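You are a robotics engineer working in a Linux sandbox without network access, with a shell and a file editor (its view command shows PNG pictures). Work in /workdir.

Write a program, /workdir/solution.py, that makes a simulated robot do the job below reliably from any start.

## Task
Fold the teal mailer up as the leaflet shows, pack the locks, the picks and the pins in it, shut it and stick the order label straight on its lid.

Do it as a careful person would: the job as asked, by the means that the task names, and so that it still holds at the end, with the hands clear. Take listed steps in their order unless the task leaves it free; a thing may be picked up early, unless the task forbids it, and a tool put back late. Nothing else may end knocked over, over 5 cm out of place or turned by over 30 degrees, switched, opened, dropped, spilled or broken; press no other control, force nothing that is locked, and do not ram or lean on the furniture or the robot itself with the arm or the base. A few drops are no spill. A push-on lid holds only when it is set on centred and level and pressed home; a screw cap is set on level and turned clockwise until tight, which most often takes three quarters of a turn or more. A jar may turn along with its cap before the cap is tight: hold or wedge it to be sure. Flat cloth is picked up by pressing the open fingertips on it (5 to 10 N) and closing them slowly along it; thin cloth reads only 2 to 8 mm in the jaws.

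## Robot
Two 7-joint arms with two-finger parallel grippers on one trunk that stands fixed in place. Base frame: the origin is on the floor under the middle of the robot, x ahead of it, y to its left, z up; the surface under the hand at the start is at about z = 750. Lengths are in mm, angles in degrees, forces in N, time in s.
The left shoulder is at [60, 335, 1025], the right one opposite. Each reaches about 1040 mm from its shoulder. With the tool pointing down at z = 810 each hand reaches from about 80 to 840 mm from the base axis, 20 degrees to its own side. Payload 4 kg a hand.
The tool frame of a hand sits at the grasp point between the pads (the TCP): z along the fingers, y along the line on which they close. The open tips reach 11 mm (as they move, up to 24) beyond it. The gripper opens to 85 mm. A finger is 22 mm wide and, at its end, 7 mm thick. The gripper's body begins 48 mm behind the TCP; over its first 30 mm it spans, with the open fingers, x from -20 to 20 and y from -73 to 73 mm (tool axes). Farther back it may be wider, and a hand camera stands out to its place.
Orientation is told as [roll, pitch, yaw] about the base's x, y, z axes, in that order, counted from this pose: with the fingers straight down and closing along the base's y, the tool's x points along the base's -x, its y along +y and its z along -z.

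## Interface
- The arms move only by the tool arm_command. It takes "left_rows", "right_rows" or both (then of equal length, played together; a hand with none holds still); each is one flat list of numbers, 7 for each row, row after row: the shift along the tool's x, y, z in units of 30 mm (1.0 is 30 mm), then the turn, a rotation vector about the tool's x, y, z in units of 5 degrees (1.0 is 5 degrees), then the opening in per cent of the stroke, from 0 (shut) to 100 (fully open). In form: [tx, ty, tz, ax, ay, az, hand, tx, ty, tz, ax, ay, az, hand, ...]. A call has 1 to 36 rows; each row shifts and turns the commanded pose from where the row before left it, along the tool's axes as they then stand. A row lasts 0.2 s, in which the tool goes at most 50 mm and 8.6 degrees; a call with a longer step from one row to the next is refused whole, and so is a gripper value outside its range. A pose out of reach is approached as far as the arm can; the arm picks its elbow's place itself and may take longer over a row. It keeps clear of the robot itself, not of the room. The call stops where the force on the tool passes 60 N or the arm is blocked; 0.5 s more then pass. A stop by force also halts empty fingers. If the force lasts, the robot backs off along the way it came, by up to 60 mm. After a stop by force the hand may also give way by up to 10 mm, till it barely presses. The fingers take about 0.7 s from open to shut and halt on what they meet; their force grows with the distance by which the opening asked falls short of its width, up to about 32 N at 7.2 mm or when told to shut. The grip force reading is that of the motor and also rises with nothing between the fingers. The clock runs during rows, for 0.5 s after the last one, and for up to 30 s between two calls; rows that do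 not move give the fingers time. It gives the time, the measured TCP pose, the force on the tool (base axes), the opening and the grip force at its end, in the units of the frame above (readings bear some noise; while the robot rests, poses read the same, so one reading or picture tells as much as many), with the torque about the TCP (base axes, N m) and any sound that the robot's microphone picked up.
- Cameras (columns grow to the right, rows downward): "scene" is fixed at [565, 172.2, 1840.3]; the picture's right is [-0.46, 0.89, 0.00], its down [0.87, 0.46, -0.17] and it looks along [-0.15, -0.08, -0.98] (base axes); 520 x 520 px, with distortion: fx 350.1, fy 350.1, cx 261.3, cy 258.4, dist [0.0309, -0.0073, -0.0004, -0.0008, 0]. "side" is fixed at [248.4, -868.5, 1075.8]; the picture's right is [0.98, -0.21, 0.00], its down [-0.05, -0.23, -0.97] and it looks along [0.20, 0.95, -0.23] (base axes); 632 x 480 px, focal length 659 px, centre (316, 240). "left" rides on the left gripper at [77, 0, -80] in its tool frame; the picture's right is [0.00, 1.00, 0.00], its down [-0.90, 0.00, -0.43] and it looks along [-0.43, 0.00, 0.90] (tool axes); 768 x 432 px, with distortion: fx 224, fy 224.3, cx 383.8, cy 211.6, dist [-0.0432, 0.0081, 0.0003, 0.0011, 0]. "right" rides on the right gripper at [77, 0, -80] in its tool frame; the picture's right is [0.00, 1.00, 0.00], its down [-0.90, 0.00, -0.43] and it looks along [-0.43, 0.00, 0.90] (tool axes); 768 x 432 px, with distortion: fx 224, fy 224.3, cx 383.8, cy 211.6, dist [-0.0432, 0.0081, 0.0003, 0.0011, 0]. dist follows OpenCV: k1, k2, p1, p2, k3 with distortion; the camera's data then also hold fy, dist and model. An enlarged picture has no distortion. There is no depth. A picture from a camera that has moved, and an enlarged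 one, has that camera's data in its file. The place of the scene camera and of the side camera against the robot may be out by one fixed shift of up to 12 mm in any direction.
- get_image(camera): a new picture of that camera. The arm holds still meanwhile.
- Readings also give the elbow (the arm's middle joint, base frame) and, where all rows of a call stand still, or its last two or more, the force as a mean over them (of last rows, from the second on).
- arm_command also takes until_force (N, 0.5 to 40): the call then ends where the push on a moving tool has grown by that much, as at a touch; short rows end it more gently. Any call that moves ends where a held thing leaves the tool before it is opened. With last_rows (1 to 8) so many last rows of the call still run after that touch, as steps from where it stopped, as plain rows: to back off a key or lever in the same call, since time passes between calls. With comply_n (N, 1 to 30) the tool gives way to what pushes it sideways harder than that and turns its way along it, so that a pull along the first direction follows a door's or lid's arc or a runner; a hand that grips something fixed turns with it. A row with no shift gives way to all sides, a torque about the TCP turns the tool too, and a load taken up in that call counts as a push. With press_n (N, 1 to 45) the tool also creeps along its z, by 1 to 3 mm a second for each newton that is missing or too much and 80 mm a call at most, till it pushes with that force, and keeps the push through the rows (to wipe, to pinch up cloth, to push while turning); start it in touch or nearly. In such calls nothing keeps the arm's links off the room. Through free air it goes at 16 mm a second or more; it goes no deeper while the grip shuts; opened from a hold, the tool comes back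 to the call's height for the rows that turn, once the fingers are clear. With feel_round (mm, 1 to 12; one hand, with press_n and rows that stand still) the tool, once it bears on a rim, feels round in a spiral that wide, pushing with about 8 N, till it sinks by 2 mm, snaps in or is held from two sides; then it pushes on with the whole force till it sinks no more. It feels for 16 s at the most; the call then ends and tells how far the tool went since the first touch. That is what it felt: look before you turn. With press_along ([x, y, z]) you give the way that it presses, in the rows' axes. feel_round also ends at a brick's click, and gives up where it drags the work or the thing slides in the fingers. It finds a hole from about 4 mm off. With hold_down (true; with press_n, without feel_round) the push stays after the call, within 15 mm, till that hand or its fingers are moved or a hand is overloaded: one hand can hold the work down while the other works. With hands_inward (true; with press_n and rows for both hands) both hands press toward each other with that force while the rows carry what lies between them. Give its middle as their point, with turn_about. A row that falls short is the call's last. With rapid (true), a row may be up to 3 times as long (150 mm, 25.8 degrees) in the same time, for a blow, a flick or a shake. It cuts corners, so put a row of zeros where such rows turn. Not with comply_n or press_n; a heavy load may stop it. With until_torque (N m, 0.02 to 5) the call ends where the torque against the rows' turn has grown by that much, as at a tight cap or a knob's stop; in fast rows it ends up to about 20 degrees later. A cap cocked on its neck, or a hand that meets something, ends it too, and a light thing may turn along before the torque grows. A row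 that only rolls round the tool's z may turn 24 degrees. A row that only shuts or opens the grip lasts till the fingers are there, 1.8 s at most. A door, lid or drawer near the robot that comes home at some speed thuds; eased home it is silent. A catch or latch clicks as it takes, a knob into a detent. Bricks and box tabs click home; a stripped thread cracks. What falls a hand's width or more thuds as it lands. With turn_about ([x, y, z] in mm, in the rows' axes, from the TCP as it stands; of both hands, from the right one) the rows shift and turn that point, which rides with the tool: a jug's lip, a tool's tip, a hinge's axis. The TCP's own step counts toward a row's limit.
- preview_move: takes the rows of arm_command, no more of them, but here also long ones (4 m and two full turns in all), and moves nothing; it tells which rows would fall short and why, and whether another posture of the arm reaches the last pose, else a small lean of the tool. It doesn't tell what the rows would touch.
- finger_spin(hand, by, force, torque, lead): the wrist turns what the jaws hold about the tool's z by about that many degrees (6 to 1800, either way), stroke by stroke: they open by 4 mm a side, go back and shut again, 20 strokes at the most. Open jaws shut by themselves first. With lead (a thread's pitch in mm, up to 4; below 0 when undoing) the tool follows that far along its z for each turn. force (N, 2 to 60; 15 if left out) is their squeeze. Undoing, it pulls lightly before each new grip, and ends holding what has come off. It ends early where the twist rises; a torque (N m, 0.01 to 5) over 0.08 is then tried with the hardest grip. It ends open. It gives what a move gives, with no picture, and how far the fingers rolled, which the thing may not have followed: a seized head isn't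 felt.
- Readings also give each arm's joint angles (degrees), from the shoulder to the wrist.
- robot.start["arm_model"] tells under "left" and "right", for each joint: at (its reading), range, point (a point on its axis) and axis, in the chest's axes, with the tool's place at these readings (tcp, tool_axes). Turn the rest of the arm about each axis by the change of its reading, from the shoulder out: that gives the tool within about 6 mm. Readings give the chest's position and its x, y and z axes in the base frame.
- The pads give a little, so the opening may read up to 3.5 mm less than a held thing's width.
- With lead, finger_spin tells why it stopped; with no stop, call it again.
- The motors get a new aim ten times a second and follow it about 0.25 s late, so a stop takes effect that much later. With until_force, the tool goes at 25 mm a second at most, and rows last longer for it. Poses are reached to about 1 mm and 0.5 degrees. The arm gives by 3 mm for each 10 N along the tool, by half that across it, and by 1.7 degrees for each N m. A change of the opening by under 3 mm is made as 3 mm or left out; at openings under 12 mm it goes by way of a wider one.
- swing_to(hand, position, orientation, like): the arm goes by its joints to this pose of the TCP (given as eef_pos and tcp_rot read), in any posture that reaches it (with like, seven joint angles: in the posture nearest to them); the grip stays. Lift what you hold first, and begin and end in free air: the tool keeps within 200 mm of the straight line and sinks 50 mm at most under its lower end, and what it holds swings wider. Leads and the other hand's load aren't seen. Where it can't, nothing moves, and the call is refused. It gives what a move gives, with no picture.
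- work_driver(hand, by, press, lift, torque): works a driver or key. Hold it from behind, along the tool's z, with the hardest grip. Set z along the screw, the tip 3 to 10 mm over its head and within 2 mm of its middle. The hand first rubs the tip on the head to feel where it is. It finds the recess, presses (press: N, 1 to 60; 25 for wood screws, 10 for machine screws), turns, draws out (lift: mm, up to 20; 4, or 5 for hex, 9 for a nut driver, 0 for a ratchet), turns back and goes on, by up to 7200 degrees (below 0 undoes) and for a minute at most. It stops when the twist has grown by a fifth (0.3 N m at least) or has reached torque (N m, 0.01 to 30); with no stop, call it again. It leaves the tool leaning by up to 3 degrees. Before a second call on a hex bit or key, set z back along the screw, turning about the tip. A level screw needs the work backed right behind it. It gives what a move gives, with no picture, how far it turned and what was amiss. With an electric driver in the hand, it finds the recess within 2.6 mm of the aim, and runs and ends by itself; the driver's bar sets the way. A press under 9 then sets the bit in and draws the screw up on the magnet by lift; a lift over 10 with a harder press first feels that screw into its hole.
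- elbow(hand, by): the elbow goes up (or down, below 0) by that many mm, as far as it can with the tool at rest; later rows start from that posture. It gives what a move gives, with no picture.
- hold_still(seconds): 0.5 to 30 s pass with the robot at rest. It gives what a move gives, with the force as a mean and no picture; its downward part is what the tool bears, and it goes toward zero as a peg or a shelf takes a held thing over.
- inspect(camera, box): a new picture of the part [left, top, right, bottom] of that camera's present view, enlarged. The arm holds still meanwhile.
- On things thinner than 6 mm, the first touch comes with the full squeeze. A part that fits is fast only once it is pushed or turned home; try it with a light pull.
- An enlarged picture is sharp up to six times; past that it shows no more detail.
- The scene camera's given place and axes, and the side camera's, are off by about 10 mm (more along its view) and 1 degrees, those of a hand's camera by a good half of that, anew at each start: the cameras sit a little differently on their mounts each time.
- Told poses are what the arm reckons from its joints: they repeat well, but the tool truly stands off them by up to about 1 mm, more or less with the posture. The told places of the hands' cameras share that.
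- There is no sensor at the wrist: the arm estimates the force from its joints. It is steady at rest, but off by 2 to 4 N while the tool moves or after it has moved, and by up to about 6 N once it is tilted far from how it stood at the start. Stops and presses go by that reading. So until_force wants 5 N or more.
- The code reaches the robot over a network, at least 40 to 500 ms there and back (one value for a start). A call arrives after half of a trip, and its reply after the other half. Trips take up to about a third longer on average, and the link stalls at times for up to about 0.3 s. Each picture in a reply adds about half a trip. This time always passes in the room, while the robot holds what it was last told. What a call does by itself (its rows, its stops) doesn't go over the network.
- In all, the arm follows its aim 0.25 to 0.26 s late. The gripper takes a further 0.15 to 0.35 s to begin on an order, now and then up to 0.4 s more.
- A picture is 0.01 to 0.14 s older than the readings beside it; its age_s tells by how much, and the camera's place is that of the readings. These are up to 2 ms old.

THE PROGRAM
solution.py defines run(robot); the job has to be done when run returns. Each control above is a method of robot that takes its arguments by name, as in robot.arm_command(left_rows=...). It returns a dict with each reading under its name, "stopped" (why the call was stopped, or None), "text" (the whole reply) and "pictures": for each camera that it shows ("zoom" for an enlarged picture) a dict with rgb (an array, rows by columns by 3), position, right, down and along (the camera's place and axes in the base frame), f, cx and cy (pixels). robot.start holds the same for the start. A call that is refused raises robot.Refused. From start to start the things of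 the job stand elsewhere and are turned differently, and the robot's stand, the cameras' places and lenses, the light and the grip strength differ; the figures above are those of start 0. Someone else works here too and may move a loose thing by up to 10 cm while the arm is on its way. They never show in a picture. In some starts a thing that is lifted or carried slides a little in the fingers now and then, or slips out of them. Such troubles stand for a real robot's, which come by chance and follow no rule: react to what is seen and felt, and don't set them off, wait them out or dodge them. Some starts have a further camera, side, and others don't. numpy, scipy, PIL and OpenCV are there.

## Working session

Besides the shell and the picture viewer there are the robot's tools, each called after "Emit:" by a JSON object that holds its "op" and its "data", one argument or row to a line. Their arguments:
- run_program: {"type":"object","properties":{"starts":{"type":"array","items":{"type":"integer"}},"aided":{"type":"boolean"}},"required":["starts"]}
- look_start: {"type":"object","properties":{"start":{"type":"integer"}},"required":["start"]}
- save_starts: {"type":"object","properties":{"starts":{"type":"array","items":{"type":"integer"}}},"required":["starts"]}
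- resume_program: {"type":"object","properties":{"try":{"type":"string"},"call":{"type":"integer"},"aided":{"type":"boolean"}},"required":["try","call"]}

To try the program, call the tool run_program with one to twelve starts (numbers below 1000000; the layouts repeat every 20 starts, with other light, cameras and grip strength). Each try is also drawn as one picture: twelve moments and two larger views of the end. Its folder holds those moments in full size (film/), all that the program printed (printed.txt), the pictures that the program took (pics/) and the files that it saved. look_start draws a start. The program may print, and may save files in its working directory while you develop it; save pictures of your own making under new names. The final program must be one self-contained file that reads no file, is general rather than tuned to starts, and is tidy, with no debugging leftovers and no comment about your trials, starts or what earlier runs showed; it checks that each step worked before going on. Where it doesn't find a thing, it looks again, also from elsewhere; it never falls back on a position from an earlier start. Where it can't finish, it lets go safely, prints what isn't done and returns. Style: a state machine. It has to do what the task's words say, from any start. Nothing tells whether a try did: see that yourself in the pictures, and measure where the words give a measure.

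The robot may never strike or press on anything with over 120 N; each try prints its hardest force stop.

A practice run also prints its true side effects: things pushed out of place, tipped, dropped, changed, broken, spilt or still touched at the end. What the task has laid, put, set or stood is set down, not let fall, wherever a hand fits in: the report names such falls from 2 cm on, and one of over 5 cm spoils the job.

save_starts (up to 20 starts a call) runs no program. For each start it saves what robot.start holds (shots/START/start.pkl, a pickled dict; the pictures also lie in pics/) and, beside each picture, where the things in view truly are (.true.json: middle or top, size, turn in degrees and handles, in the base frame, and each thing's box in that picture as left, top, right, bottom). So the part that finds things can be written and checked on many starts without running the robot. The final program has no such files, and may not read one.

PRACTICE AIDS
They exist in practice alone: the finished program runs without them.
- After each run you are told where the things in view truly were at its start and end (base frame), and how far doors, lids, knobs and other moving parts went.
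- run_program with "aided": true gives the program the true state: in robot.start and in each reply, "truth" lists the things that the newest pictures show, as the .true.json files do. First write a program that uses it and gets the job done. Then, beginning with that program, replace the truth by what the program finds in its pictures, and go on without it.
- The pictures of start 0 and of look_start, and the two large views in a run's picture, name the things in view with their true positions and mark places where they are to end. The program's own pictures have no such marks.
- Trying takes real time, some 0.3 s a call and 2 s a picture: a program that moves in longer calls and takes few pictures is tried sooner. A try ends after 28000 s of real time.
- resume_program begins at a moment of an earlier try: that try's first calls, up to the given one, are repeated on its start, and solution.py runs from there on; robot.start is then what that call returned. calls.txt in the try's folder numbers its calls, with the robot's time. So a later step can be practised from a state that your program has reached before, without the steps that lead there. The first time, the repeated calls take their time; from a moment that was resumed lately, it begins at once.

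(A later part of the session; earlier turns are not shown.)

Emit:
{"op": "run_program", "data": {
  "starts": [0,1,2,3,5,7,9,11,12,14,16,17],
  "aided": true
}}

```text
start 0: the program ran to its end; ended at 804 s after 317 calls; force stops 0; side effects: order box lid is still touched; order box left dust is still touched; pins was let fall 5 cm into its place; picture: runs/086_start0/film.png
truly, at the start (base frame, mm): teal mailer middle [387.0, 94.0, 751.0], turned -90.0 degrees; locks middle [470.0, 456.0, 767.0], turned -99.0 degrees; teal mailer inside top [391.0, 94.0, 753.0], turned -90.0 degrees; picks middle [333.0, 484.0, 767.0], turned -97.0 degrees; pins middle [401.0, 470.0, 767.0], turned -106.0 degrees; order label middle [396.0, -253.0, 825.0], turned -89.0 degrees; goods board middle [401.0, 470.0, 754.0], turned -102.0 degrees; teal mailer right outer wall middle [387.0, -22.0, 751.0], turned to -0.0 degrees (shut 90.0, open 0.0); parcel middle [592.0, 620.0, 785.0], turned -90.0 degrees; teal mailer right front ear middle [310.0, -13.0, 751.0], turned to -0.0 degrees (shut 90.0, open 0.0); teal mailer right wall top middle [387.0, -53.0, 751.0], turned to -0.0 degrees (shut 90.0, open 0.0); teal mailer front wall middle [308.0, 94.0, 751.0], turned to 0.0 degrees (shut 90.0, open 0.0); teal mailer right back ear middle [465.0, -13.0, 751.0], turned to 0.0 degrees (shut 90.0, open 0.0); teal mailer back wall middle [466.0, 94.0, 751.0], turned to -0.0 degrees (shut 90.0, open 0.0); teal mailer right inner wall middle [387.0, -83.0, 751.0], turned to -0.0 degrees (shut 90.0, open 0.0); label cassette middle [620.0, 420.0, 774.0], turned -90.0 degrees
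truly, at the end (base frame, mm): teal mailer middle [412.0, 119.0, 752.0], turned -91.0 degrees; locks middle [415.0, 167.0, 761.0], turned -1.0 degrees; teal mailer inside top [416.0, 119.0, 753.0], turned -91.0 degrees; picks middle [418.0, 80.0, 761.0], turned 178.0 degrees; pins middle [412.0, 129.0, 769.0], turned 178.0 degrees; order label middle [396.0, -253.0, 825.0], turned -89.0 degrees; teal mailer left lid wing middle [464.0, 215.0, 857.0], turned to 0.1 degrees (shut 90.0, open 0.0); teal mailer lid middle [463.0, 118.0, 856.0], turned to -0.4 degrees (shut 90.0, open 0.0); teal mailer left wall top middle [413.0, 204.0, 806.0], turned to 94.4 degrees (shut 90.0, open 0.0); teal mailer tuck flap middle [439.0, 119.0, 912.0], turned to 76.6 degrees (shut 90.0, open 0.0); teal mailer right lid wing middle [461.0, 21.0, 857.0], turned to 1.3 degrees (shut 90.0, open 0.0); teal mailer left back ear middle [442.0, 204.0, 777.0], turned to 89.4 degrees (shut 90.0, open 0.0); teal mailer left inner wall middle [413.0, 201.0, 779.0], turned to 84.8 degrees (shut 90.0, open 0.0); teal mailer left outer wall middle [413.0, 208.0, 779.0], turned to 89.5 degrees (shut 90.0, open 0.0); teal mailer back wall middle [463.0, 118.0, 779.0], turned to 90.5 degrees (shut 90.0, open 0.0); teal mailer left front ear middle [384.0, 205.0, 778.0], turned to 89.4 degrees (shut 90.0, open 0.0)
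truly, parts that move: teal mailer right outer wall turns from 90 (shut) to 0 (open) degrees: -0 at the start, -0 to 90.3 on the way, 89.5 at the end; teal mailer right front ear turns from 90 (shut) to 0 (open) degrees: -0 at the start, -52.1 to 152.6 on the way, 89.4 at the end; teal mailer right wall top turns from 90 (shut) to 0 (open) degrees: -0 at the start, -0 to 94.9 on the way, 92.4 at the end; teal mailer front wall turns from 90 (shut) to 0 (open) degrees: 0 at the start, 0 to 153 on the way, 89.5 at the end; teal mailer right back ear turns from 90 (shut) to 0 (open) degrees: 0 at the start, -1.4 to 155.2 on the way, 89.4 at the end; teal mailer back wall turns from 90 (shut) to 0 (open) degrees: -0 at the start, -0 to 135.7 on the way, 90.5 at the end; teal mailer right inner wall turns from 90 (shut) to 0 (open) degrees: -0 at the start, -2.4 to 104.7 on the way, 86.8 at the end; teal mailer left wall top turns from 90 (shut) to 0 (open) degrees: -0 at the start, -0.8 to 94.8 on the way, 94.4 at the end
Setback in 'pack the locks': injected slip
Setback in 'pack the picks': injected slip
Setback in 'pack the pins': injected slip

start 1: the program ran to its end; ended at 752 s after 333 calls; force stops 0; side effects: order box lid is still touched; order box left dust is still touched; order picks was dropped, not set down; picks was let fall 6 cm into its place; picture: runs/086_start1/film.png
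truly, at the start (base frame, mm): teal mailer middle [371.0, -108.0, 751.0], turned -66.0 degrees; locks middle [349.0, 187.0, 767.0], turned 176.0 degrees; teal mailer inside top [375.0, -107.0, 753.0], turned -66.0 degrees; picks middle [366.0, 326.0, 767.0], turned 178.0 degrees; pins middle [358.0, 256.0, 767.0], turned 169.0 degrees; order label middle [390.0, -450.0, 825.0], turned -90.0 degrees; teal mailer right back ear middle [486.0, -175.0, 751.0], turned to 0.0 degrees (shut 90.0, open 0.0); teal mailer right lid wing middle [554.0, -133.0, 751.0], turned to 0.0 degrees (shut 90.0, open 0.0); teal mailer right wall top middle [431.0, -243.0, 751.0], turned to -0.0 degrees (shut 90.0, open 0.0); teal mailer right outer wall middle [419.0, -214.0, 751.0], turned to -0.0 degrees (shut 90.0, open 0.0); teal mailer right inner wall middle [443.0, -270.0, 751.0], turned to -0.0 degrees (shut 90.0, open 0.0); label cassette middle [620.0, 220.0, 774.0], turned -90.0 degrees; teal mailer back wall middle [444.0, -76.0, 751.0], turned to -0.0 degrees (shut 90.0, open 0.0); teal mailer lid middle [514.0, -45.0, 751.0], turned to -0.0 degrees (shut 90.0, open 0.0); teal mailer right front ear middle [344.0, -238.0, 751.0], turned to -0.0 degrees (shut 90.0, open 0.0); goods board middle [358.0, 256.0, 754.0], turned 173.0 degrees
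truly, at the end (base frame, mm): teal mailer middle [411.0, -77.0, 752.0], turned -91.0 degrees; locks middle [412.0, -29.0, 761.0], turned 0.0 degrees; teal mailer inside top [415.0, -77.0, 753.0], turned -91.0 degrees; picks middle [416.0, -70.0, 761.0], turned -4.0 degrees; pins middle [415.0, -76.0, 777.0], turned -1.0 degrees; order label middle [390.0, -450.0, 825.0], turned -90.0 degrees; teal mailer left lid wing middle [463.0, 20.0, 857.0], turned to 0.0 degrees (shut 90.0, open 0.0); teal mailer lid middle [462.0, -77.0, 857.0], turned to -0.5 degrees (shut 90.0, open 0.0); teal mailer left wall top middle [412.0, 9.0, 806.0], turned to 94.5 degrees (shut 90.0, open 0.0); teal mailer tuck flap middle [438.0, -77.0, 912.0], turned to 76.5 degrees (shut 90.0, open 0.0); teal mailer right lid wing middle [461.0, -174.0, 857.0], turned to -0.7 degrees (shut 90.0, open 0.0); teal mailer left back ear middle [441.0, 8.0, 777.0], turned to 89.4 degrees (shut 90.0, open 0.0); teal mailer left inner wall middle [412.0, 5.0, 779.0], turned to 84.7 degrees (shut 90.0, open 0.0); teal mailer left outer wall middle [412.0, 12.0, 779.0], turned to 89.5 degrees (shut 90.0, open 0.0); teal mailer back wall middle [462.0, -77.0, 779.0], turned to 90.6 degrees (shut 90.0, open 0.0); teal mailer left front ear middle [383.0, 9.0, 778.0], turned to 89.4 degrees (shut 90.0, open 0.0)
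truly, parts that move: teal mailer right back ear turns from 90 (shut) to 0 (open) degrees: 0 at the start, -1.2 to 152.1 on the way, 89.4 at the end; teal mailer right lid wing turns from 90 (shut) to 0 (open) degrees: 0 at the start, -1.1 to 0 on the way, -0.7 at the end; teal mailer right wall top turns from 90 (shut) to 0 (open) degrees: -0 at the start, -0 to 86 on the way, 82 at the end; teal mailer right outer wall turns from 90 (shut) to 0 (open) degrees: -0 at the start, -0 to 90.2 on the way, 89.5 at the end; teal mailer right inner wall turns from 90 (shut) to 0 (open) degrees: -0 at the start, -2.2 to 110.3 on the way, 97.2 at the end; teal mailer back wall turns from 90 (shut) to 0 (open) degrees: -0 at the start, -0 to 135.2 on the way, 90.6 at the end; teal mailer lid turns from 90 (shut) to 0 (open) degrees: -0 at the start, -74.1 to 96 on the way, -0.5 at the end; teal mailer right front ear turns from 90 (shut) to 0 (open) degrees: -0 at the start, -55.2 to 152.8 on the way, 89.4 at the end
Setback in 'pack the locks': injected slip
Setback in 'pack the picks': injected slip
Setback in 'pack the pins': injected slip
Setback in 'pack the pins': the pins are not seen in the box

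start 2: the program ran to its end; ended at 996 s after 399 calls; force stops 0; side effects: order box lid is still touched; order box left dust is still touched; order pins was dropped, not set down; pins was let fall 7 cm into its place; picture: runs/086_start2/film.png
truly, at the start (base frame, mm): teal mailer middle [320.0, -35.0, 751.0], turned -117.0 degrees; locks middle [351.0, 356.0, 767.0], turned -7.0 degrees; teal mailer inside top [324.0, -37.0, 753.0], turned -117.0 degrees; picks middle [325.0, 219.0, 767.0], turned -5.0 degrees; pins middle [338.0, 287.0, 767.0], turned -14.0 degrees; order label middle [341.0, -412.0, 825.0], turned -90.0 degrees; label cassette middle [570.0, 270.0, 774.0], turned -90.0 degrees; pencil middle [590.0, 197.0, 753.0], turned -90.0 degrees; pencil middle [590.0, 173.0, 753.0], turned -90.0 degrees; goods board middle [338.0, 287.0, 754.0], turned -10.0 degrees; pencil middle [590.0, 149.0, 753.0], turned -90.0 degrees; teal mailer left inner wall middle [399.0, 123.0, 751.0], turned to -0.0 degrees (shut 90.0, open 0.0); pencil middle [590.0, 125.0, 753.0], turned -90.0 degrees; teal mailer left wall top middle [386.0, 96.0, 751.0], turned to -0.0 degrees (shut 90.0, open 0.0); parcel middle [542.0, 470.0, 785.0], turned -90.0 degrees; teal mailer right lid wing middle [418.0, -192.0, 751.0], turned to 0.0 degrees (shut 90.0, open 0.0)
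truly, at the end (base frame, mm): teal mailer middle [386.0, -40.0, 752.0], turned -91.0 degrees; locks middle [390.0, 8.0, 761.0], turned 179.0 degrees; teal mailer inside top [390.0, -40.0, 753.0], turned -91.0 degrees; picks middle [389.0, -77.0, 761.0], turned -180.0 degrees; pins middle [384.0, -42.0, 761.0], turned -180.0 degrees; order label middle [341.0, -412.0, 825.0], turned -90.0 degrees; teal mailer left lid wing middle [438.0, 56.0, 857.0], turned to -0.1 degrees (shut 90.0, open 0.0); teal mailer lid middle [437.0, -41.0, 857.0], turned to -1.2 degrees (shut 90.0, open 0.0); teal mailer left wall top middle [387.0, 45.0, 806.0], turned to 94.1 degrees (shut 90.0, open 0.0); teal mailer tuck flap middle [413.0, -40.0, 912.0], turned to 75.8 degrees (shut 90.0, open 0.0); teal mailer right lid wing middle [435.0, -137.0, 858.0], turned to 1.2 degrees (shut 90.0, open 0.0); teal mailer left back ear middle [416.0, 45.0, 778.0], turned to 89.4 degrees (shut 90.0, open 0.0); teal mailer left inner wall middle [387.0, 41.0, 780.0], turned to 85.1 degrees (shut 90.0, open 0.0); teal mailer left outer wall middle [387.0, 48.0, 779.0], turned to 89.5 degrees (shut 90.0, open 0.0); teal mailer back wall middle [437.0, -41.0, 780.0], turned to 90.9 degrees (shut 90.0, open 0.0); teal mailer left front ear middle [358.0, 45.0, 778.0], turned to 89.4 degrees (shut 90.0, open 0.0)
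truly, parts that move: teal mailer left inner wall turns from 90 (shut) to 0 (open) degrees: -0 at the start, -0 to 110.7 on the way, 85.1 at the end; teal mailer left wall top turns from 90 (shut) to 0 (open) degrees: -0 at the start, -3.2 to 94.4 on the way, 94.1 at the end; teal mailer right lid wing turns from 90 (shut) to 0 (open) degrees: 0 at the start, 0 to 1.3 on the way, 1.2 at the end; teal mailer lid turns from 90 (shut) to 0 (open) degrees: -0 at the start, -76.7 to 95.8 on the way, -1.2 at the end; teal mailer right back ear turns from 90 (shut) to 0 (open) degrees: 0 at the start, -1.3 to 154.5 on the way, 89.4 at the end; teal mailer back wall turns from 90 (shut) to 0 (open) degrees: -0 at the start, -0 to 138.4 on the way, 90.9 at the end; teal mailer tuck flap turns from 90 (shut) to 0 (open) degrees: -0 at the start, -0 to 134 on the way, 75.8 at the end; teal mailer left outer wall turns from 90 (shut) to 0 (open) degrees: -0 at the start, -0 to 90.3 on the way, 89.5 at the end
Setback in 'pack the locks': injected slip
Setback in 'pack the picks': injected slip
Setback in 'pack the pins': injected slip
Setback in 'pack the pins': the fingers meet something beside the pins
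Setback in 'pack the pins': the fingers do not hold the pins

start 3: the program ran to its end; ended at 777 s after 353 calls; force stops 0; side effects: order box lid is still touched; order box left dust is still touched; picture: runs/086_start3/film.png
truly, at the start (base frame, mm): teal mailer middle [449.0, -4.0, 751.0], turned -95.0 degrees; locks middle [373.0, 282.0, 767.0], turned 92.0 degrees; teal mailer inside top [453.0, -5.0, 753.0], turned -95.0 degrees; picks middle [513.0, 280.0, 767.0], turned 94.0 degrees; pins middle [443.0, 281.0, 767.0], turned 85.0 degrees; order label middle [440.0, -350.0, 825.0], turned -90.0 degrees; teal mailer right back ear middle [516.0, -118.0, 751.0], turned to 0.0 degrees (shut 90.0, open 0.0); teal mailer right inner wall middle [433.0, -180.0, 751.0], turned to -0.0 degrees (shut 90.0, open 0.0); teal mailer right wall top middle [436.0, -151.0, 751.0], turned to -0.0 degrees (shut 90.0, open 0.0); teal mailer right outer wall middle [438.0, -120.0, 751.0], turned to -0.0 degrees (shut 90.0, open 0.0); teal mailer right lid wing middle [596.0, -115.0, 751.0], turned to 0.0 degrees (shut 90.0, open 0.0); label feeder middle [490.0, -350.0, 787.0], turned -90.0 degrees; mailer leaflet middle [678.0, -375.0, 893.0], turned -90.0 degrees; teal mailer right front ear middle [362.0, -104.0, 751.0], turned to -0.0 degrees (shut 90.0, open 0.0); teal mailer back wall middle [527.0, -11.0, 751.0], turned to -0.0 degrees (shut 90.0, open 0.0); teal mailer lid middle [604.0, -18.0, 751.0], turned to -0.0 degrees (shut 90.0, open 0.0)
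truly, at the end (base frame, mm): teal mailer middle [411.0, 21.0, 752.0], turned -90.0 degrees; locks middle [417.0, 69.0, 761.0], turned -1.0 degrees; teal mailer inside top [415.0, 21.0, 753.0], turned -90.0 degrees; picks middle [424.0, -18.0, 761.0], turned 1.0 degrees; pins middle [416.0, 26.0, 761.0], turned 0.0 degrees; order label middle [440.0, -350.0, 825.0], turned -90.0 degrees; teal mailer left lid wing middle [462.0, 118.0, 857.0], turned to 0.1 degrees (shut 90.0, open 0.0); teal mailer lid middle [462.0, 21.0, 857.0], turned to -0.7 degrees (shut 90.0, open 0.0); teal mailer left wall top middle [411.0, 107.0, 806.0], turned to 94.8 degrees (shut 90.0, open 0.0); teal mailer tuck flap middle [439.0, 21.0, 912.0], turned to 75.0 degrees (shut 90.0, open 0.0); teal mailer right lid wing middle [462.0, -75.0, 857.0], turned to 0.2 degrees (shut 90.0, open 0.0); teal mailer left back ear middle [440.0, 107.0, 777.0], turned to 89.4 degrees (shut 90.0, open 0.0); teal mailer left inner wall middle [411.0, 103.0, 779.0], turned to 84.5 degrees (shut 90.0, open 0.0); teal mailer left outer wall middle [411.0, 110.0, 779.0], turned to 89.5 degrees (shut 90.0, open 0.0); teal mailer back wall middle [462.0, 21.0, 779.0], turned to 90.6 degrees (shut 90.0, open 0.0); teal mailer left front ear middle [382.0, 107.0, 778.0], turned to 89.4 degrees (shut 90.0, open 0.0)
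truly, parts that move: teal mailer right back ear turns from 90 (shut) to 0 (open) degrees: 0 at the start, 0 to 155.1 on the way, 89.4 at the end; teal mailer right inner wall turns from 90 (shut) to 0 (open) degrees: -0 at the start, -0 to 109.2 on the way, 86.9 at the end; teal mailer right wall top turns from 90 (shut) to 0 (open) degrees: -0 at the start, -3.2 to 95.1 on the way, 92.3 at the end; teal mailer right outer wall turns from 90 (shut) to 0 (open) degrees: -0 at the start, -0 to 90.5 on the way, 89.5 at the end; teal mailer right lid wing turns from 90 (shut) to 0 (open) degrees: 0 at the start, -1 to 0.2 on the way, 0.2 at the end; teal mailer right front ear turns from 90 (shut) to 0 (open) degrees: -0 at the start, -60.9 to 151.1 on the way, 89.4 at the end; teal mailer back wall turns from 90 (shut) to 0 (open) degrees: -0 at the start, -0 to 132.2 on the way, 90.6 at the end; teal mailer lid turns from 90 (shut) to 0 (open) degrees: -0 at the start, -70.7 to 94.2 on the way, -0.7 at the end
Setback in 'pack the locks': injected slip
Setback in 'pack the picks': injected slip
Setback in 'pack the pins': injected slip

start 5: the program ran to its end; ended at 865 s after 383 calls; force stops 0; side effects: picks was let fall 5 cm into its place; picture: runs/086_start5/film.png
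truly, at the start (base frame, mm): teal mailer middle [511.0, 155.0, 751.0], turned -107.0 degrees; locks middle [485.0, 487.0, 767.0], turned 86.0 degrees; teal mailer inside top [514.0, 153.0, 753.0], turned -107.0 degrees; picks middle [624.0, 471.0, 767.0], turned 88.0 degrees; pins middle [554.0, 479.0, 767.0], turned 79.0 degrees; order label middle [490.0, -258.0, 825.0], turned -91.0 degrees; teal mailer right inner wall middle [460.0, -15.0, 751.0], turned to -0.0 degrees (shut 90.0, open 0.0); teal mailer right wall top middle [468.0, 14.0, 751.0], turned to -0.0 degrees (shut 90.0, open 0.0); teal mailer right front ear middle [405.0, 74.0, 751.0], turned to -0.0 degrees (shut 90.0, open 0.0); teal mailer right outer wall middle [477.0, 43.0, 751.0], turned to -0.0 degrees (shut 90.0, open 0.0); teal mailer right back ear middle [554.0, 29.0, 751.0], turned to 0.0 degrees (shut 90.0, open 0.0); goods board middle [554.0, 479.0, 754.0], turned 83.0 degrees; teal mailer front wall middle [435.0, 177.0, 751.0], turned to 0.0 degrees (shut 90.0, open 0.0); label feeder middle [540.0, -258.0, 787.0], turned -91.0 degrees; teal mailer left front ear middle [467.0, 280.0, 751.0], turned to -0.0 degrees (shut 90.0, open 0.0); teal mailer right lid wing middle [633.0, 17.0, 751.0], turned to 0.0 degrees (shut 90.0, open 0.0)
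truly, at the end (base frame, mm): teal mailer middle [437.0, 68.0, 751.0], turned -88.0 degrees; locks middle [437.0, 121.0, 761.0], turned 3.0 degrees; teal mailer inside top [441.0, 68.0, 753.0], turned -88.0 degrees; picks middle [440.0, 80.0, 772.0], turned 4.0 degrees; pins middle [426.0, 246.0, 766.0], turned 0.0 degrees; order label middle [490.0, -258.0, 825.0], turned -91.0 degrees; teal mailer left lid wing middle [510.0, 168.0, 851.0], turned to -0.1 degrees (shut 90.0, open 0.0); teal mailer left wall top middle [433.0, 153.0, 806.0], turned to 94.5 degrees (shut 90.0, open 0.0); teal mailer right wall top middle [440.0, -18.0, 807.0], turned to 86.0 degrees (shut 90.0, open 0.0); teal mailer left outer wall middle [433.0, 156.0, 779.0], turned to 89.5 degrees (shut 90.0, open 0.0); teal mailer left inner wall middle [434.0, 149.0, 779.0], turned to 84.8 degrees (shut 90.0, open 0.0); teal mailer left front ear middle [404.0, 152.0, 778.0], turned to 89.4 degrees (shut 90.0, open 0.0); teal mailer right lid wing middle [517.0, -26.0, 851.0], turned to 1.2 degrees (shut 90.0, open 0.0); teal mailer right front ear middle [411.0, -19.0, 778.0], turned to 89.4 degrees (shut 90.0, open 0.0); teal mailer left back ear middle [463.0, 154.0, 778.0], turned to 89.4 degrees (shut 90.0, open 0.0); teal mailer right outer wall middle [440.0, -21.0, 779.0], turned to 89.5 degrees (shut 90.0, open 0.0)
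truly, parts that move: teal mailer right inner wall turns from 90 (shut) to 0 (open) degrees: -0 at the start, -0 to 109.8 on the way, 93.2 at the end; teal mailer right wall top turns from 90 (shut) to 0 (open) degrees: -0 at the start, -0.8 to 90.6 on the way, 86 at the end; teal mailer right front ear turns from 90 (shut) to 0 (open) degrees: -0 at the start, -55.5 to 153.3 on the way, 89.4 at the end; teal mailer right outer wall turns from 90 (shut) to 0 (open) degrees: -0 at the start, -0 to 90.5 on the way, 89.5 at the end; teal mailer right back ear turns from 90 (shut) to 0 (open) degrees: 0 at the start, -1.4 to 153.1 on the way, 89.4 at the end; teal mailer front wall turns from 90 (shut) to 0 (open) degrees: 0 at the start, -2.4 to 154 on the way, 89.3 at the end; teal mailer left front ear turns from 90 (shut) to 0 (open) degrees: -0 at the start, -55.5 to 152.9 on the way, 89.4 at the end; teal mailer right lid wing turns from 90 (shut) to 0 (open) degrees: 0 at the start, -3.2 to 1.4 on the way, 1.2 at the end
Setback in 'pack the locks': injected slip
Setback in 'pack the picks': injected slip
Setback in 'pack the pins': injected slip
Setback in 'pack the pins': the pins are not in sight
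Setback in 'pack the pins': the fingers do not hold the pins
Setback in 'pack the pins': the pins are not in sight
Not done: pack the pins, make room, crease the tuck, crease the wings, shut the lid, fetch the label, lay the label, press the label down

start 7: the program ran to its end; ended at 865 s after 392 calls; force stops 0; side effects: order box lid is still touched; order box left dust is still touched; order pins was dropped, not set down; pins was let fall 7 cm into its place; picture: runs/086_start7/film.png
truly, at the start (base frame, mm): teal mailer middle [357.0, -20.0, 751.0], turned -117.0 degrees; locks middle [324.0, 264.0, 767.0], turned 158.0 degrees; teal mailer inside top [360.0, -22.0, 753.0], turned -117.0 degrees; picks middle [385.0, 391.0, 767.0], turned 160.0 degrees; pins middle [354.0, 327.0, 767.0], turned 151.0 degrees; order label middle [353.0, -414.0, 825.0], turned -90.0 degrees; label cassette middle [570.0, 270.0, 774.0], turned -90.0 degrees; teal mailer right lid wing middle [452.0, -178.0, 751.0], turned to 0.0 degrees (shut 90.0, open 0.0); teal mailer lid middle [496.0, -91.0, 751.0], turned to -0.0 degrees (shut 90.0, open 0.0); teal mailer back wall middle [427.0, -56.0, 751.0], turned to -0.0 degrees (shut 90.0, open 0.0); teal mailer right back ear middle [377.0, -151.0, 751.0], turned to 0.0 degrees (shut 90.0, open 0.0); goods board middle [354.0, 327.0, 754.0], turned 155.0 degrees; teal mailer tuck flap middle [562.0, -125.0, 751.0], turned to -0.0 degrees (shut 90.0, open 0.0); teal mailer right outer wall middle [304.0, -123.0, 751.0], turned to -0.0 degrees (shut 90.0, open 0.0); parcel middle [542.0, 470.0, 785.0], turned -90.0 degrees; teal mailer left inner wall middle [437.0, 138.0, 751.0], turned to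 -0.0 degrees (shut 90.0, open 0.0)
truly, at the end (base frame, mm): teal mailer middle [399.0, -44.0, 752.0], turned -88.0 degrees; locks middle [400.0, 6.0, 761.0], turned 3.0 degrees; teal mailer inside top [403.0, -44.0, 753.0], turned -88.0 degrees; picks middle [405.0, -82.0, 761.0], turned 1.0 degrees; pins middle [406.0, -46.0, 761.0], turned 2.0 degrees; order label middle [353.0, -414.0, 825.0], turned -90.0 degrees; teal mailer left lid wing middle [446.0, 55.0, 857.0], turned to -0.0 degrees (shut 90.0, open 0.0); teal mailer lid middle [449.0, -42.0, 856.0], turned to -1.2 degrees (shut 90.0, open 0.0); teal mailer left wall top middle [396.0, 41.0, 806.0], turned to 93.7 degrees (shut 90.0, open 0.0); teal mailer tuck flap middle [426.0, -43.0, 912.0], turned to 76.4 degrees (shut 90.0, open 0.0); teal mailer right lid wing middle [452.0, -139.0, 857.0], turned to 0.8 degrees (shut 90.0, open 0.0); teal mailer left back ear middle [424.0, 42.0, 777.0], turned to 89.4 degrees (shut 90.0, open 0.0); teal mailer left inner wall middle [396.0, 37.0, 779.0], turned to 85.5 degrees (shut 90.0, open 0.0); teal mailer left outer wall middle [396.0, 45.0, 779.0], turned to 89.5 degrees (shut 90.0, open 0.0); teal mailer back wall middle [450.0, -42.0, 779.0], turned to 91.0 degrees (shut 90.0, open 0.0); teal mailer left front ear middle [366.0, 40.0, 778.0], turned to 89.4 degrees (shut 90.0, open 0.0)
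truly, parts that move: teal mailer right lid wing turns from 90 (shut) to 0 (open) degrees: 0 at the start, -1.3 to 0.9 on the way, 0.8 at the end; teal mailer lid turns from 90 (shut) to 0 (open) degrees: -0 at the start, -74.5 to 93.9 on the way, -1.2 at the end; teal mailer back wall turns from 90 (shut) to 0 (open) degrees: -0 at the start, -0 to 135.6 on the way, 91 at the end; teal mailer right back ear turns from 90 (shut) to 0 (open) degrees: 0 at the start, -1.4 to 153.9 on the way, 89.4 at the end; teal mailer tuck flap turns from 90 (shut) to 0 (open) degrees: -0 at the start, -0.1 to 137.3 on the way, 76.4 at the end; teal mailer right outer wall turns from 90 (shut) to 0 (open) degrees: -0 at the start, -0 to 90 on the way, 89.6 at the end; teal mailer left inner wall turns from 90 (shut) to 0 (open) degrees: -0 at the start, -0 to 109.9 on the way, 85.5 at the end; teal mailer left wall top turns from 90 (shut) to 0 (open) degrees: -0 at the start, -1 to 94.3 on the way, 93.7 at the end
Setback in 'crease the lid': the lid flap stands at -0 degrees
Setback in 'pack the locks': injected slip
Setback in 'pack the picks': injected slip
Setback in 'pack the picks': the fingers meet something beside the picks
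Setback in 'pack the pins': injected slip

start 9: the program ran to its end; ended at 718 s after 334 calls; force stops 0; side effects: pins was let fall 4 cm into its place; picture: runs/086_start9/film.png
truly, at the start (base frame, mm): teal mailer middle [397.0, 93.0, 751.0], turned -92.0 degrees; locks middle [367.0, 504.0, 767.0], turned 7.0 degrees; teal mailer inside top [401.0, 93.0, 753.0], turned -92.0 degrees; picks middle [376.0, 364.0, 767.0], turned 9.0 degrees; pins middle [372.0, 434.0, 767.0], turned 0.0 degrees; order label middle [371.0, -253.0, 825.0], turned -90.0 degrees; teal mailer right outer wall middle [394.0, -22.0, 751.0], turned to -0.0 degrees (shut 90.0, open 0.0); teal mailer right wall top middle [393.0, -53.0, 751.0], turned to -0.0 degrees (shut 90.0, open 0.0); teal mailer right front ear middle [317.0, -11.0, 751.0], turned to -0.0 degrees (shut 90.0, open 0.0); teal mailer right inner wall middle [392.0, -83.0, 751.0], turned to -0.0 degrees (shut 90.0, open 0.0); teal mailer right back ear middle [472.0, -16.0, 751.0], turned to 0.0 degrees (shut 90.0, open 0.0); goods board middle [372.0, 434.0, 754.0], turned 4.0 degrees; teal mailer front wall middle [319.0, 96.0, 751.0], turned to 0.0 degrees (shut 90.0, open 0.0); teal mailer back wall middle [476.0, 91.0, 751.0], turned to -0.0 degrees (shut 90.0, open 0.0); teal mailer right lid wing middle [551.0, -8.0, 751.0], turned to 0.0 degrees (shut 90.0, open 0.0); label cassette middle [620.0, 420.0, 774.0], turned -90.0 degrees
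truly, at the end (base frame, mm): teal mailer middle [343.0, 72.0, 751.0], turned -92.0 degrees; locks middle [349.0, 120.0, 761.0], turned 179.0 degrees; teal mailer inside top [347.0, 72.0, 753.0], turned -92.0 degrees; picks middle [346.0, 31.0, 761.0], turned 178.0 degrees; pins middle [349.0, 142.0, 785.0], turned 178.0 degrees; order label middle [371.0, -253.0, 825.0], turned -90.0 degrees; teal mailer left wall top middle [346.0, 157.0, 806.0], turned to 94.6 degrees (shut 90.0, open 0.0); teal mailer right wall top middle [341.0, -13.0, 806.0], turned to 93.4 degrees (shut 90.0, open 0.0); teal mailer left lid wing middle [425.0, 167.0, 850.0], turned to -0.7 degrees (shut 90.0, open 0.0); teal mailer right lid wing middle [418.0, -27.0, 850.0], turned to 1.3 degrees (shut 90.0, open 0.0); teal mailer lid middle [421.0, 70.0, 849.0], turned to -30.3 degrees (shut 90.0, open 0.0); teal mailer left front ear middle [316.0, 158.0, 778.0], turned to 89.4 degrees (shut 90.0, open 0.0); teal mailer left inner wall middle [346.0, 153.0, 779.0], turned to 84.6 degrees (shut 90.0, open 0.0); teal mailer left outer wall middle [346.0, 161.0, 779.0], turned to 89.5 degrees (shut 90.0, open 0.0); teal mailer right front ear middle [311.0, -12.0, 778.0], turned to 89.4 degrees (shut 90.0, open 0.0); teal mailer right outer wall middle [340.0, -16.0, 779.0], turned to 89.5 degrees (shut 90.0, open 0.0)
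truly, parts that move: teal mailer right outer wall turns from 90 (shut) to 0 (open) degrees: -0 at the start, -0 to 90 on the way, 89.5 at the end; teal mailer right wall top turns from 90 (shut) to 0 (open) degrees: -0 at the start, -0 to 94.9 on the way, 93.4 at the end; teal mailer right front ear turns from 90 (shut) to 0 (open) degrees: -0 at the start, -56.6 to 151 on the way, 89.4 at the end; teal mailer right inner wall turns from 90 (shut) to 0 (open) degrees: -0 at the start, -0.8 to 108.5 on the way, 85.8 at the end; teal mailer right back ear turns from 90 (shut) to 0 (open) degrees: 0 at the start, -1.2 to 159.5 on the way, 89.4 at the end; teal mailer front wall turns from 90 (shut) to 0 (open) degrees: 0 at the start, 0 to 154.3 on the way, 89.3 at the end; teal mailer back wall turns from 90 (shut) to 0 (open) degrees: -0 at the start, -0 to 138 on the way, 89.2 at the end; teal mailer right lid wing turns from 90 (shut) to 0 (open) degrees: 0 at the start, 0 to 1.4 on the way, 1.3 at the end
Setback in 'pack the locks': injected slip
Setback in 'pack the picks': injected slip
Setback in 'pack the pins': injected slip
Setback in 'pack the pins': there is no room to grip the pins
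Setback in 'pack the pins': there is no room to grip the pins
Setback in 'pack the pins': there is no room to grip the pins
Not done: pack the pins, make room, crease the tuck, crease the wings, shut the lid, fetch the label, lay the label, press the label down

start 11: the program ran to its end; ended at 922 s after 382 calls; force stops 0; side effects: order box lid is still touched; order box left dust is still touched; order picks was dropped, not set down; picks was let fall 6 cm into its place; pins was let fall 2 cm into its place; picture: runs/086_start11/film.png
truly, at the start (base frame, mm): teal mailer middle [550.0, -30.0, 751.0], turned -69.0 degrees; locks middle [592.0, 316.0, 767.0], turned -131.0 degrees; teal mailer inside top [554.0, -29.0, 753.0], turned -69.0 degrees; picks middle [492.0, 413.0, 767.0], turned -129.0 degrees; pins middle [542.0, 365.0, 767.0], turned -138.0 degrees; order label middle [508.0, -357.0, 825.0], turned -91.0 degrees; goods board middle [542.0, 365.0, 754.0], turned -134.0 degrees; teal mailer front wall middle [477.0, -59.0, 751.0], turned to 0.0 degrees (shut 90.0, open 0.0); teal mailer left inner wall middle [486.0, 134.0, 751.0], turned to -0.0 degrees (shut 90.0, open 0.0); teal mailer right front ear middle [517.0, -159.0, 751.0], turned to -0.0 degrees (shut 90.0, open 0.0); teal mailer left wall top middle [497.0, 106.0, 751.0], turned to -0.0 degrees (shut 90.0, open 0.0); teal mailer left front ear middle [439.0, 41.0, 751.0], turned to -0.0 degrees (shut 90.0, open 0.0); teal mailer right outer wall middle [592.0, -138.0, 751.0], turned to -0.0 degrees (shut 90.0, open 0.0); teal mailer left back ear middle [584.0, 98.0, 751.0], turned to 0.0 degrees (shut 90.0, open 0.0); teal mailer left outer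 wall middle [508.0, 78.0, 751.0], turned to -0.0 degrees (shut 90.0, open 0.0); teal mailer right wall top middle [604.0, -167.0, 751.0], turned to -0.0 degrees (shut 90.0, open 0.0)
truly, at the end (base frame, mm): teal mailer middle [452.0, 19.0, 752.0], turned -93.0 degrees; locks middle [458.0, 66.0, 761.0], turned 176.0 degrees; teal mailer inside top [456.0, 19.0, 753.0], turned -93.0 degrees; picks middle [459.0, 28.0, 761.0], turned -4.0 degrees; pins middle [461.0, 54.0, 777.0], turned -4.0 degrees; order label middle [508.0, -357.0, 825.0], turned -91.0 degrees; teal mailer left lid wing middle [508.0, 114.0, 857.0], turned to 0.1 degrees (shut 90.0, open 0.0); teal mailer lid middle [503.0, 17.0, 857.0], turned to -0.8 degrees (shut 90.0, open 0.0); teal mailer left wall top middle [457.0, 105.0, 806.0], turned to 94.6 degrees (shut 90.0, open 0.0); teal mailer tuck flap middle [480.0, 18.0, 912.0], turned to 75.5 degrees (shut 90.0, open 0.0); teal mailer right lid wing middle [498.0, -80.0, 857.0], turned to 0.2 degrees (shut 90.0, open 0.0); teal mailer left back ear middle [486.0, 103.0, 777.0], turned to 89.4 degrees (shut 90.0, open 0.0); teal mailer left inner wall middle [457.0, 101.0, 779.0], turned to 84.6 degrees (shut 90.0, open 0.0); teal mailer left outer wall middle [457.0, 108.0, 779.0], turned to 89.5 degrees (shut 90.0, open 0.0); teal mailer back wall middle [503.0, 17.0, 779.0], turned to 90.7 degrees (shut 90.0, open 0.0); teal mailer left front ear middle [428.0, 106.0, 778.0], turned to 89.4 degrees (shut 90.0, open 0.0)
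truly, parts that move: teal mailer front wall turns from 90 (shut) to 0 (open) degrees: 0 at the start, -2.6 to 155.7 on the way, 89.5 at the end; teal mailer left inner wall turns from 90 (shut) to 0 (open) degrees: -0 at the start, -0 to 107.4 on the way, 84.6 at the end; teal mailer right front ear turns from 90 (shut) to 0 (open) degrees: -0 at the start, -61.2 to 152.4 on the way, 89.4 at the end; teal mailer left wall top turns from 90 (shut) to 0 (open) degrees: -0 at the start, -0.1 to 98.4 on the way, 94.6 at the end; teal mailer left front ear turns from 90 (shut) to 0 (open) degrees: -0 at the start, -61.2 to 156.4 on the way, 89.4 at the end; teal mailer right outer wall turns from 90 (shut) to 0 (open) degrees: -0 at the start, -0.1 to 90.5 on the way, 89.5 at the end; teal mailer left back ear turns from 90 (shut) to 0 (open) degrees: 0 at the start, -0.6 to 164.9 on the way, 89.4 at the end; teal mailer left outer wall turns from 90 (shut) to 0 (open) degrees: -0 at the start, -1 to 90.3 on the way, 89.5 at the end
Setback in 'fold the right front ear': the right front ear flap stands at 20 degrees
Setback in 'fold the right front ear': the right front ear flap stands at 19 degrees
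Setback in 'pack the locks': injected slip
Setback in 'pack the picks': injected slip
Setback in 'pack the picks': the fingers do not hold the picks
Setback in 'pack the picks': the fingers do not hold the picks
Setback in 'pack the pins': injected slip

start 12: the program ran to its end; ended at 828 s after 381 calls; force stops 0; side effects: order box lid is still touched; order box left dust is still touched; order locks was dropped, not set down; locks was let fall 7 cm into its place; picture: runs/086_start12/film.png
truly, at the start (base frame, mm): teal mailer middle [515.0, 42.0, 751.0], turned -109.0 degrees; locks middle [600.0, 411.0, 767.0], turned -55.0 degrees; teal mailer inside top [519.0, 40.0, 753.0], turned -109.0 degrees; picks middle [482.0, 336.0, 767.0], turned -53.0 degrees; pins middle [541.0, 374.0, 767.0], turned -62.0 degrees; order label middle [541.0, -304.0, 825.0], turned -90.0 degrees; teal mailer right front ear middle [406.0, -34.0, 751.0], turned to -0.0 degrees (shut 90.0, open 0.0); goods board middle [541.0, 374.0, 754.0], turned -58.0 degrees; teal mailer right outer wall middle [477.0, -68.0, 751.0], turned to -0.0 degrees (shut 90.0, open 0.0); teal mailer front wall middle [441.0, 68.0, 751.0], turned to 0.0 degrees (shut 90.0, open 0.0); teal mailer right wall top middle [466.0, -97.0, 751.0], turned to -0.0 degrees (shut 90.0, open 0.0); teal mailer right inner wall middle [456.0, -125.0, 751.0], turned to -0.0 degrees (shut 90.0, open 0.0); teal mailer right back ear middle [553.0, -85.0, 751.0], turned to 0.0 degrees (shut 90.0, open 0.0); teal mailer left inner wall middle [574.0, 208.0, 751.0], turned to -0.0 degrees (shut 90.0, open 0.0); teal mailer left front ear middle [478.0, 169.0, 751.0], turned to -0.0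 degrees (shut 90.0, open 0.0); teal mailer left wall top middle [564.0, 180.0, 751.0], turned to -0.0 degrees (shut 90.0, open 0.0)
truly, at the end (base frame, mm): teal mailer middle [478.0, 70.0, 751.0], turned -98.0 degrees; locks middle [489.0, 121.0, 761.0], turned 173.0 degrees; teal mailer inside top [482.0, 70.0, 753.0], turned -98.0 degrees; picks middle [477.0, 31.0, 761.0], turned 172.0 degrees; pins middle [482.0, 75.0, 761.0], turned 171.0 degrees; order label middle [541.0, -304.0, 825.0], turned -90.0 degrees; teal mailer left lid wing middle [542.0, 159.0, 857.0], turned to 0.0 degrees (shut 90.0, open 0.0); teal mailer lid middle [529.0, 63.0, 856.0], turned to -0.6 degrees (shut 90.0, open 0.0); teal mailer left wall top middle [490.0, 154.0, 806.0], turned to 94.6 degrees (shut 90.0, open 0.0); teal mailer right lid wing middle [515.0, -33.0, 857.0], turned to 1.0 degrees (shut 90.0, open 0.0); teal mailer tuck flap middle [505.0, 66.0, 911.0], turned to 78.2 degrees (shut 90.0, open 0.0); teal mailer left back ear middle [518.0, 150.0, 777.0], turned to 89.4 degrees (shut 90.0, open 0.0); teal mailer left inner wall middle [489.0, 151.0, 779.0], turned to 84.7 degrees (shut 90.0, open 0.0); teal mailer left outer wall middle [490.0, 158.0, 779.0], turned to 89.5 degrees (shut 90.0, open 0.0); teal mailer back wall middle [529.0, 63.0, 779.0], turned to 90.7 degrees (shut 90.0, open 0.0); teal mailer left front ear middle [461.0, 158.0, 778.0], turned to 89.4 degrees (shut 90.0, open 0.0)
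truly, parts that move: teal mailer right front ear turns from 90 (shut) to 0 (open) degrees: -0 at the start, -57.5 to 151.4 on the way, 89.4 at the end; teal mailer right outer wall turns from 90 (shut) to 0 (open) degrees: -0 at the start, -0 to 90.3 on the way, 89.5 at the end; teal mailer front wall turns from 90 (shut) to 0 (open) degrees: 0 at the start, -0.1 to 154.5 on the way, 89.4 at the end; teal mailer right wall top turns from 90 (shut) to 0 (open) degrees: -0 at the start, -0 to 95 on the way, 92.2 at the end; teal mailer right inner wall turns from 90 (shut) to 0 (open) degrees: -0 at the start, -2 to 109.9 on the way, 87.1 at the end; teal mailer right back ear turns from 90 (shut) to 0 (open) degrees: 0 at the start, -1.3 to 168.5 on the way, 89.5 at the end; teal mailer left inner wall turns from 90 (shut) to 0 (open) degrees: -0 at the start, -0 to 108.3 on the way, 84.7 at the end; teal mailer left front ear turns from 90 (shut) to 0 (open) degrees: -0 at the start, -57.5 to 152.3 on the way, 89.4 at the end
Setback in 'pack the locks': injected slip
Setback in 'pack the locks': the fingers meet something beside the locks
Setback in 'pack the locks': the fingers do not hold the locks
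Setback in 'pack the picks': injected slip
Setback in 'pack the pins': injected slip
Setback in 'pack the pins': the fingers meet something beside the pins
Setback in 'pack the pins': the pins are not seen in the box

start 14: the program ran to its end; ended at 733 s after 341 calls; force stops 0; side effects: order box lid is still touched; order box left dust is still touched; picture: runs/086_start14/film.png
truly, at the start (base frame, mm): teal mailer middle [404.0, 34.0, 751.0], turned -76.0 degrees; locks middle [521.0, 345.0, 767.0], turned -95.0 degrees; teal mailer inside top [408.0, 35.0, 753.0], turned -76.0 degrees; picks middle [382.0, 365.0, 767.0], turned -93.0 degrees; pins middle [451.0, 355.0, 767.0], turned -102.0 degrees; order label middle [439.0, -307.0, 825.0], turned -91.0 degrees; teal mailer front wall middle [328.0, 14.0, 751.0], turned to 0.0 degrees (shut 90.0, open 0.0); goods board middle [451.0, 355.0, 754.0], turned -98.0 degrees; teal mailer right front ear middle [356.0, -89.0, 751.0], turned to -0.0 degrees (shut 90.0, open 0.0); teal mailer right outer wall middle [433.0, -79.0, 751.0], turned to -0.0 degrees (shut 90.0, open 0.0); teal mailer right wall top middle [441.0, -109.0, 751.0], turned to -0.0 degrees (shut 90.0, open 0.0); teal mailer back wall middle [481.0, 53.0, 751.0], turned to -0.0 degrees (shut 90.0, open 0.0); teal mailer right back ear middle [506.0, -51.0, 751.0], turned to 0.0 degrees (shut 90.0, open 0.0); teal mailer right inner wall middle [448.0, -138.0, 751.0], turned to -0.0 degrees (shut 90.0, open 0.0); teal mailer left front ear middle [302.0, 118.0, 751.0], turned to -0.0 degrees (shut 90.0, open 0.0); teal mailer left outer wall middle [375.0, 146.0, 751.0], turned to -0.0 degrees (shut 90.0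, open 0.0)
truly, at the end (base frame, mm): teal mailer middle [413.0, 67.0, 752.0], turned -88.0 degrees; locks middle [414.0, 119.0, 761.0], turned -178.0 degrees; teal mailer inside top [417.0, 67.0, 753.0], turned -88.0 degrees; picks middle [416.0, 27.0, 761.0], turned -179.0 degrees; pins middle [415.0, 72.0, 761.0], turned -178.0 degrees; order label middle [439.0, -307.0, 825.0], turned -91.0 degrees; teal mailer left lid wing middle [460.0, 165.0, 857.0], turned to 0.0 degrees (shut 90.0, open 0.0); teal mailer lid middle [463.0, 69.0, 856.0], turned to -0.4 degrees (shut 90.0, open 0.0); teal mailer left wall top middle [409.0, 152.0, 806.0], turned to 94.3 degrees (shut 90.0, open 0.0); teal mailer tuck flap middle [440.0, 68.0, 912.0], turned to 75.4 degrees (shut 90.0, open 0.0); teal mailer right lid wing middle [467.0, -28.0, 857.0], turned to 1.3 degrees (shut 90.0, open 0.0); teal mailer left back ear middle [438.0, 153.0, 777.0], turned to 89.4 degrees (shut 90.0, open 0.0); teal mailer left inner wall middle [409.0, 148.0, 779.0], turned to 85.0 degrees (shut 90.0, open 0.0); teal mailer left outer wall middle [409.0, 155.0, 779.0], turned to 89.5 degrees (shut 90.0, open 0.0); teal mailer back wall middle [464.0, 69.0, 779.0], turned to 90.5 degrees (shut 90.0, open 0.0); teal mailer left front ear middle [380.0, 151.0, 778.0], turned to 89.4 degrees (shut 90.0, open 0.0)
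truly, parts that move: teal mailer front wall turns from 90 (shut) to 0 (open) degrees: 0 at the start, 0 to 154.1 on the way, 89.4 at the end; teal mailer right front ear turns from 90 (shut) to 0 (open) degrees: -0 at the start, -56.1 to 151.9 on the way, 89.4 at the end; teal mailer right outer wall turns from 90 (shut) to 0 (open) degrees: -0 at the start, -0 to 90.5 on the way, 89.5 at the end; teal mailer right wall top turns from 90 (shut) to 0 (open) degrees: -0 at the start, -0 to 95.2 on the way, 92.1 at the end; teal mailer back wall turns from 90 (shut) to 0 (open) degrees: -0 at the start, -0 to 137.3 on the way, 90.5 at the end; teal mailer right back ear turns from 90 (shut) to 0 (open) degrees: 0 at the start, -1.3 to 153.5 on the way, 89.4 at the end; teal mailer right inner wall turns from 90 (shut) to 0 (open) degrees: -0 at the start, -0 to 109.6 on the way, 87.1 at the end; teal mailer left front ear turns from 90 (shut) to 0 (open) degrees: -0 at the start, -56.1 to 151.4 on the way, 89.4 at the end
Setback in 'pack the locks': stopped in row 9 (left hand): the held thing left the tool; the commanded pose is now the measured one
Setback in 'pack the picks': stopped in row 4 (left hand): the held thing left the tool; the commanded pose is now the measured one
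Setback in 'pack the picks': stopped in row 11 (left hand): the held thing left the tool; the commanded pose is now the measured one
Setback in 'pack the pins': injected slip

start 16: the program ran to its end; ended at 968 s after 413 calls; force stops 0; side effects: none; picture: runs/086_start16/film.png
truly, at the start (base frame, mm): teal mailer middle [431.0, -147.0, 751.0], turned -55.0 degrees; locks middle [390.0, 174.0, 767.0], turned 108.0 degrees; teal mailer inside top [435.0, -145.0, 753.0], turned -55.0 degrees; picks middle [525.0, 212.0, 767.0], turned 110.0 degrees; pins middle [457.0, 193.0, 767.0], turned 101.0 degrees; order label middle [442.0, -449.0, 825.0], turned -90.0 degrees; goods board middle [457.0, 193.0, 754.0], turned 105.0 degrees; label cassette middle [670.0, 220.0, 774.0], turned -90.0 degrees; teal mailer left lid wing middle [503.0, 23.0, 751.0], turned to 0.0 degrees (shut 90.0, open 0.0); pencil middle [690.0, 147.0, 753.0], turned -90.0 degrees; pencil middle [690.0, 123.0, 753.0], turned -90.0 degrees; pencil middle [690.0, 99.0, 753.0], turned -90.0 degrees; pencil middle [690.0, 75.0, 753.0], turned -90.0 degrees; teal mailer left back ear middle [432.0, -15.0, 751.0], turned to 0.0 degrees (shut 90.0, open 0.0); teal mailer tuck flap middle [619.0, -14.0, 751.0], turned to -0.0 degrees (shut 90.0, open 0.0); teal mailer lid middle [559.0, -57.0, 751.0], turned to -0.0 degrees (shut 90.0, open 0.0)
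truly, at the end (base frame, mm): teal mailer middle [439.0, -125.0, 751.0], turned -94.0 degrees; locks middle [448.0, -79.0, 761.0], turned -4.0 degrees; teal mailer inside top [443.0, -126.0, 753.0], turned -94.0 degrees; picks middle [439.0, -166.0, 761.0], turned -6.0 degrees; pins middle [453.0, 52.0, 766.0], turned -8.0 degrees; order label middle [442.0, -449.0, 825.0], turned -90.0 degrees; teal mailer right wall top middle [432.0, -210.0, 806.0], turned to 93.3 degrees (shut 90.0, open 0.0); teal mailer right lid wing middle [509.0, -228.0, 850.0], turned to 1.0 degrees (shut 90.0, open 0.0); teal mailer left lid wing middle [524.0, -35.0, 850.0], turned to -0.5 degrees (shut 90.0, open 0.0); teal mailer right outer wall middle [432.0, -214.0, 779.0], turned to 89.5 degrees (shut 90.0, open 0.0); teal mailer right front ear middle [403.0, -208.0, 778.0], turned to 89.4 degrees (shut 90.0, open 0.0); teal mailer right inner wall middle [433.0, -207.0, 779.0], turned to 85.9 degrees (shut 90.0, open 0.0); teal mailer left wall top middle [445.0, -40.0, 806.0], turned to 94.4 degrees (shut 90.0, open 0.0); teal mailer right back ear middle [462.0, -213.0, 778.0], turned to 89.4 degrees (shut 90.0, open 0.0); teal mailer left outer wall middle [446.0, -37.0, 779.0], turned to 89.5 degrees (shut 90.0, open 0.0); teal mailer left inner wall middle [445.0, -44.0, 779.0], turned to 84.8 degrees (shut 90.0, open 0.0)
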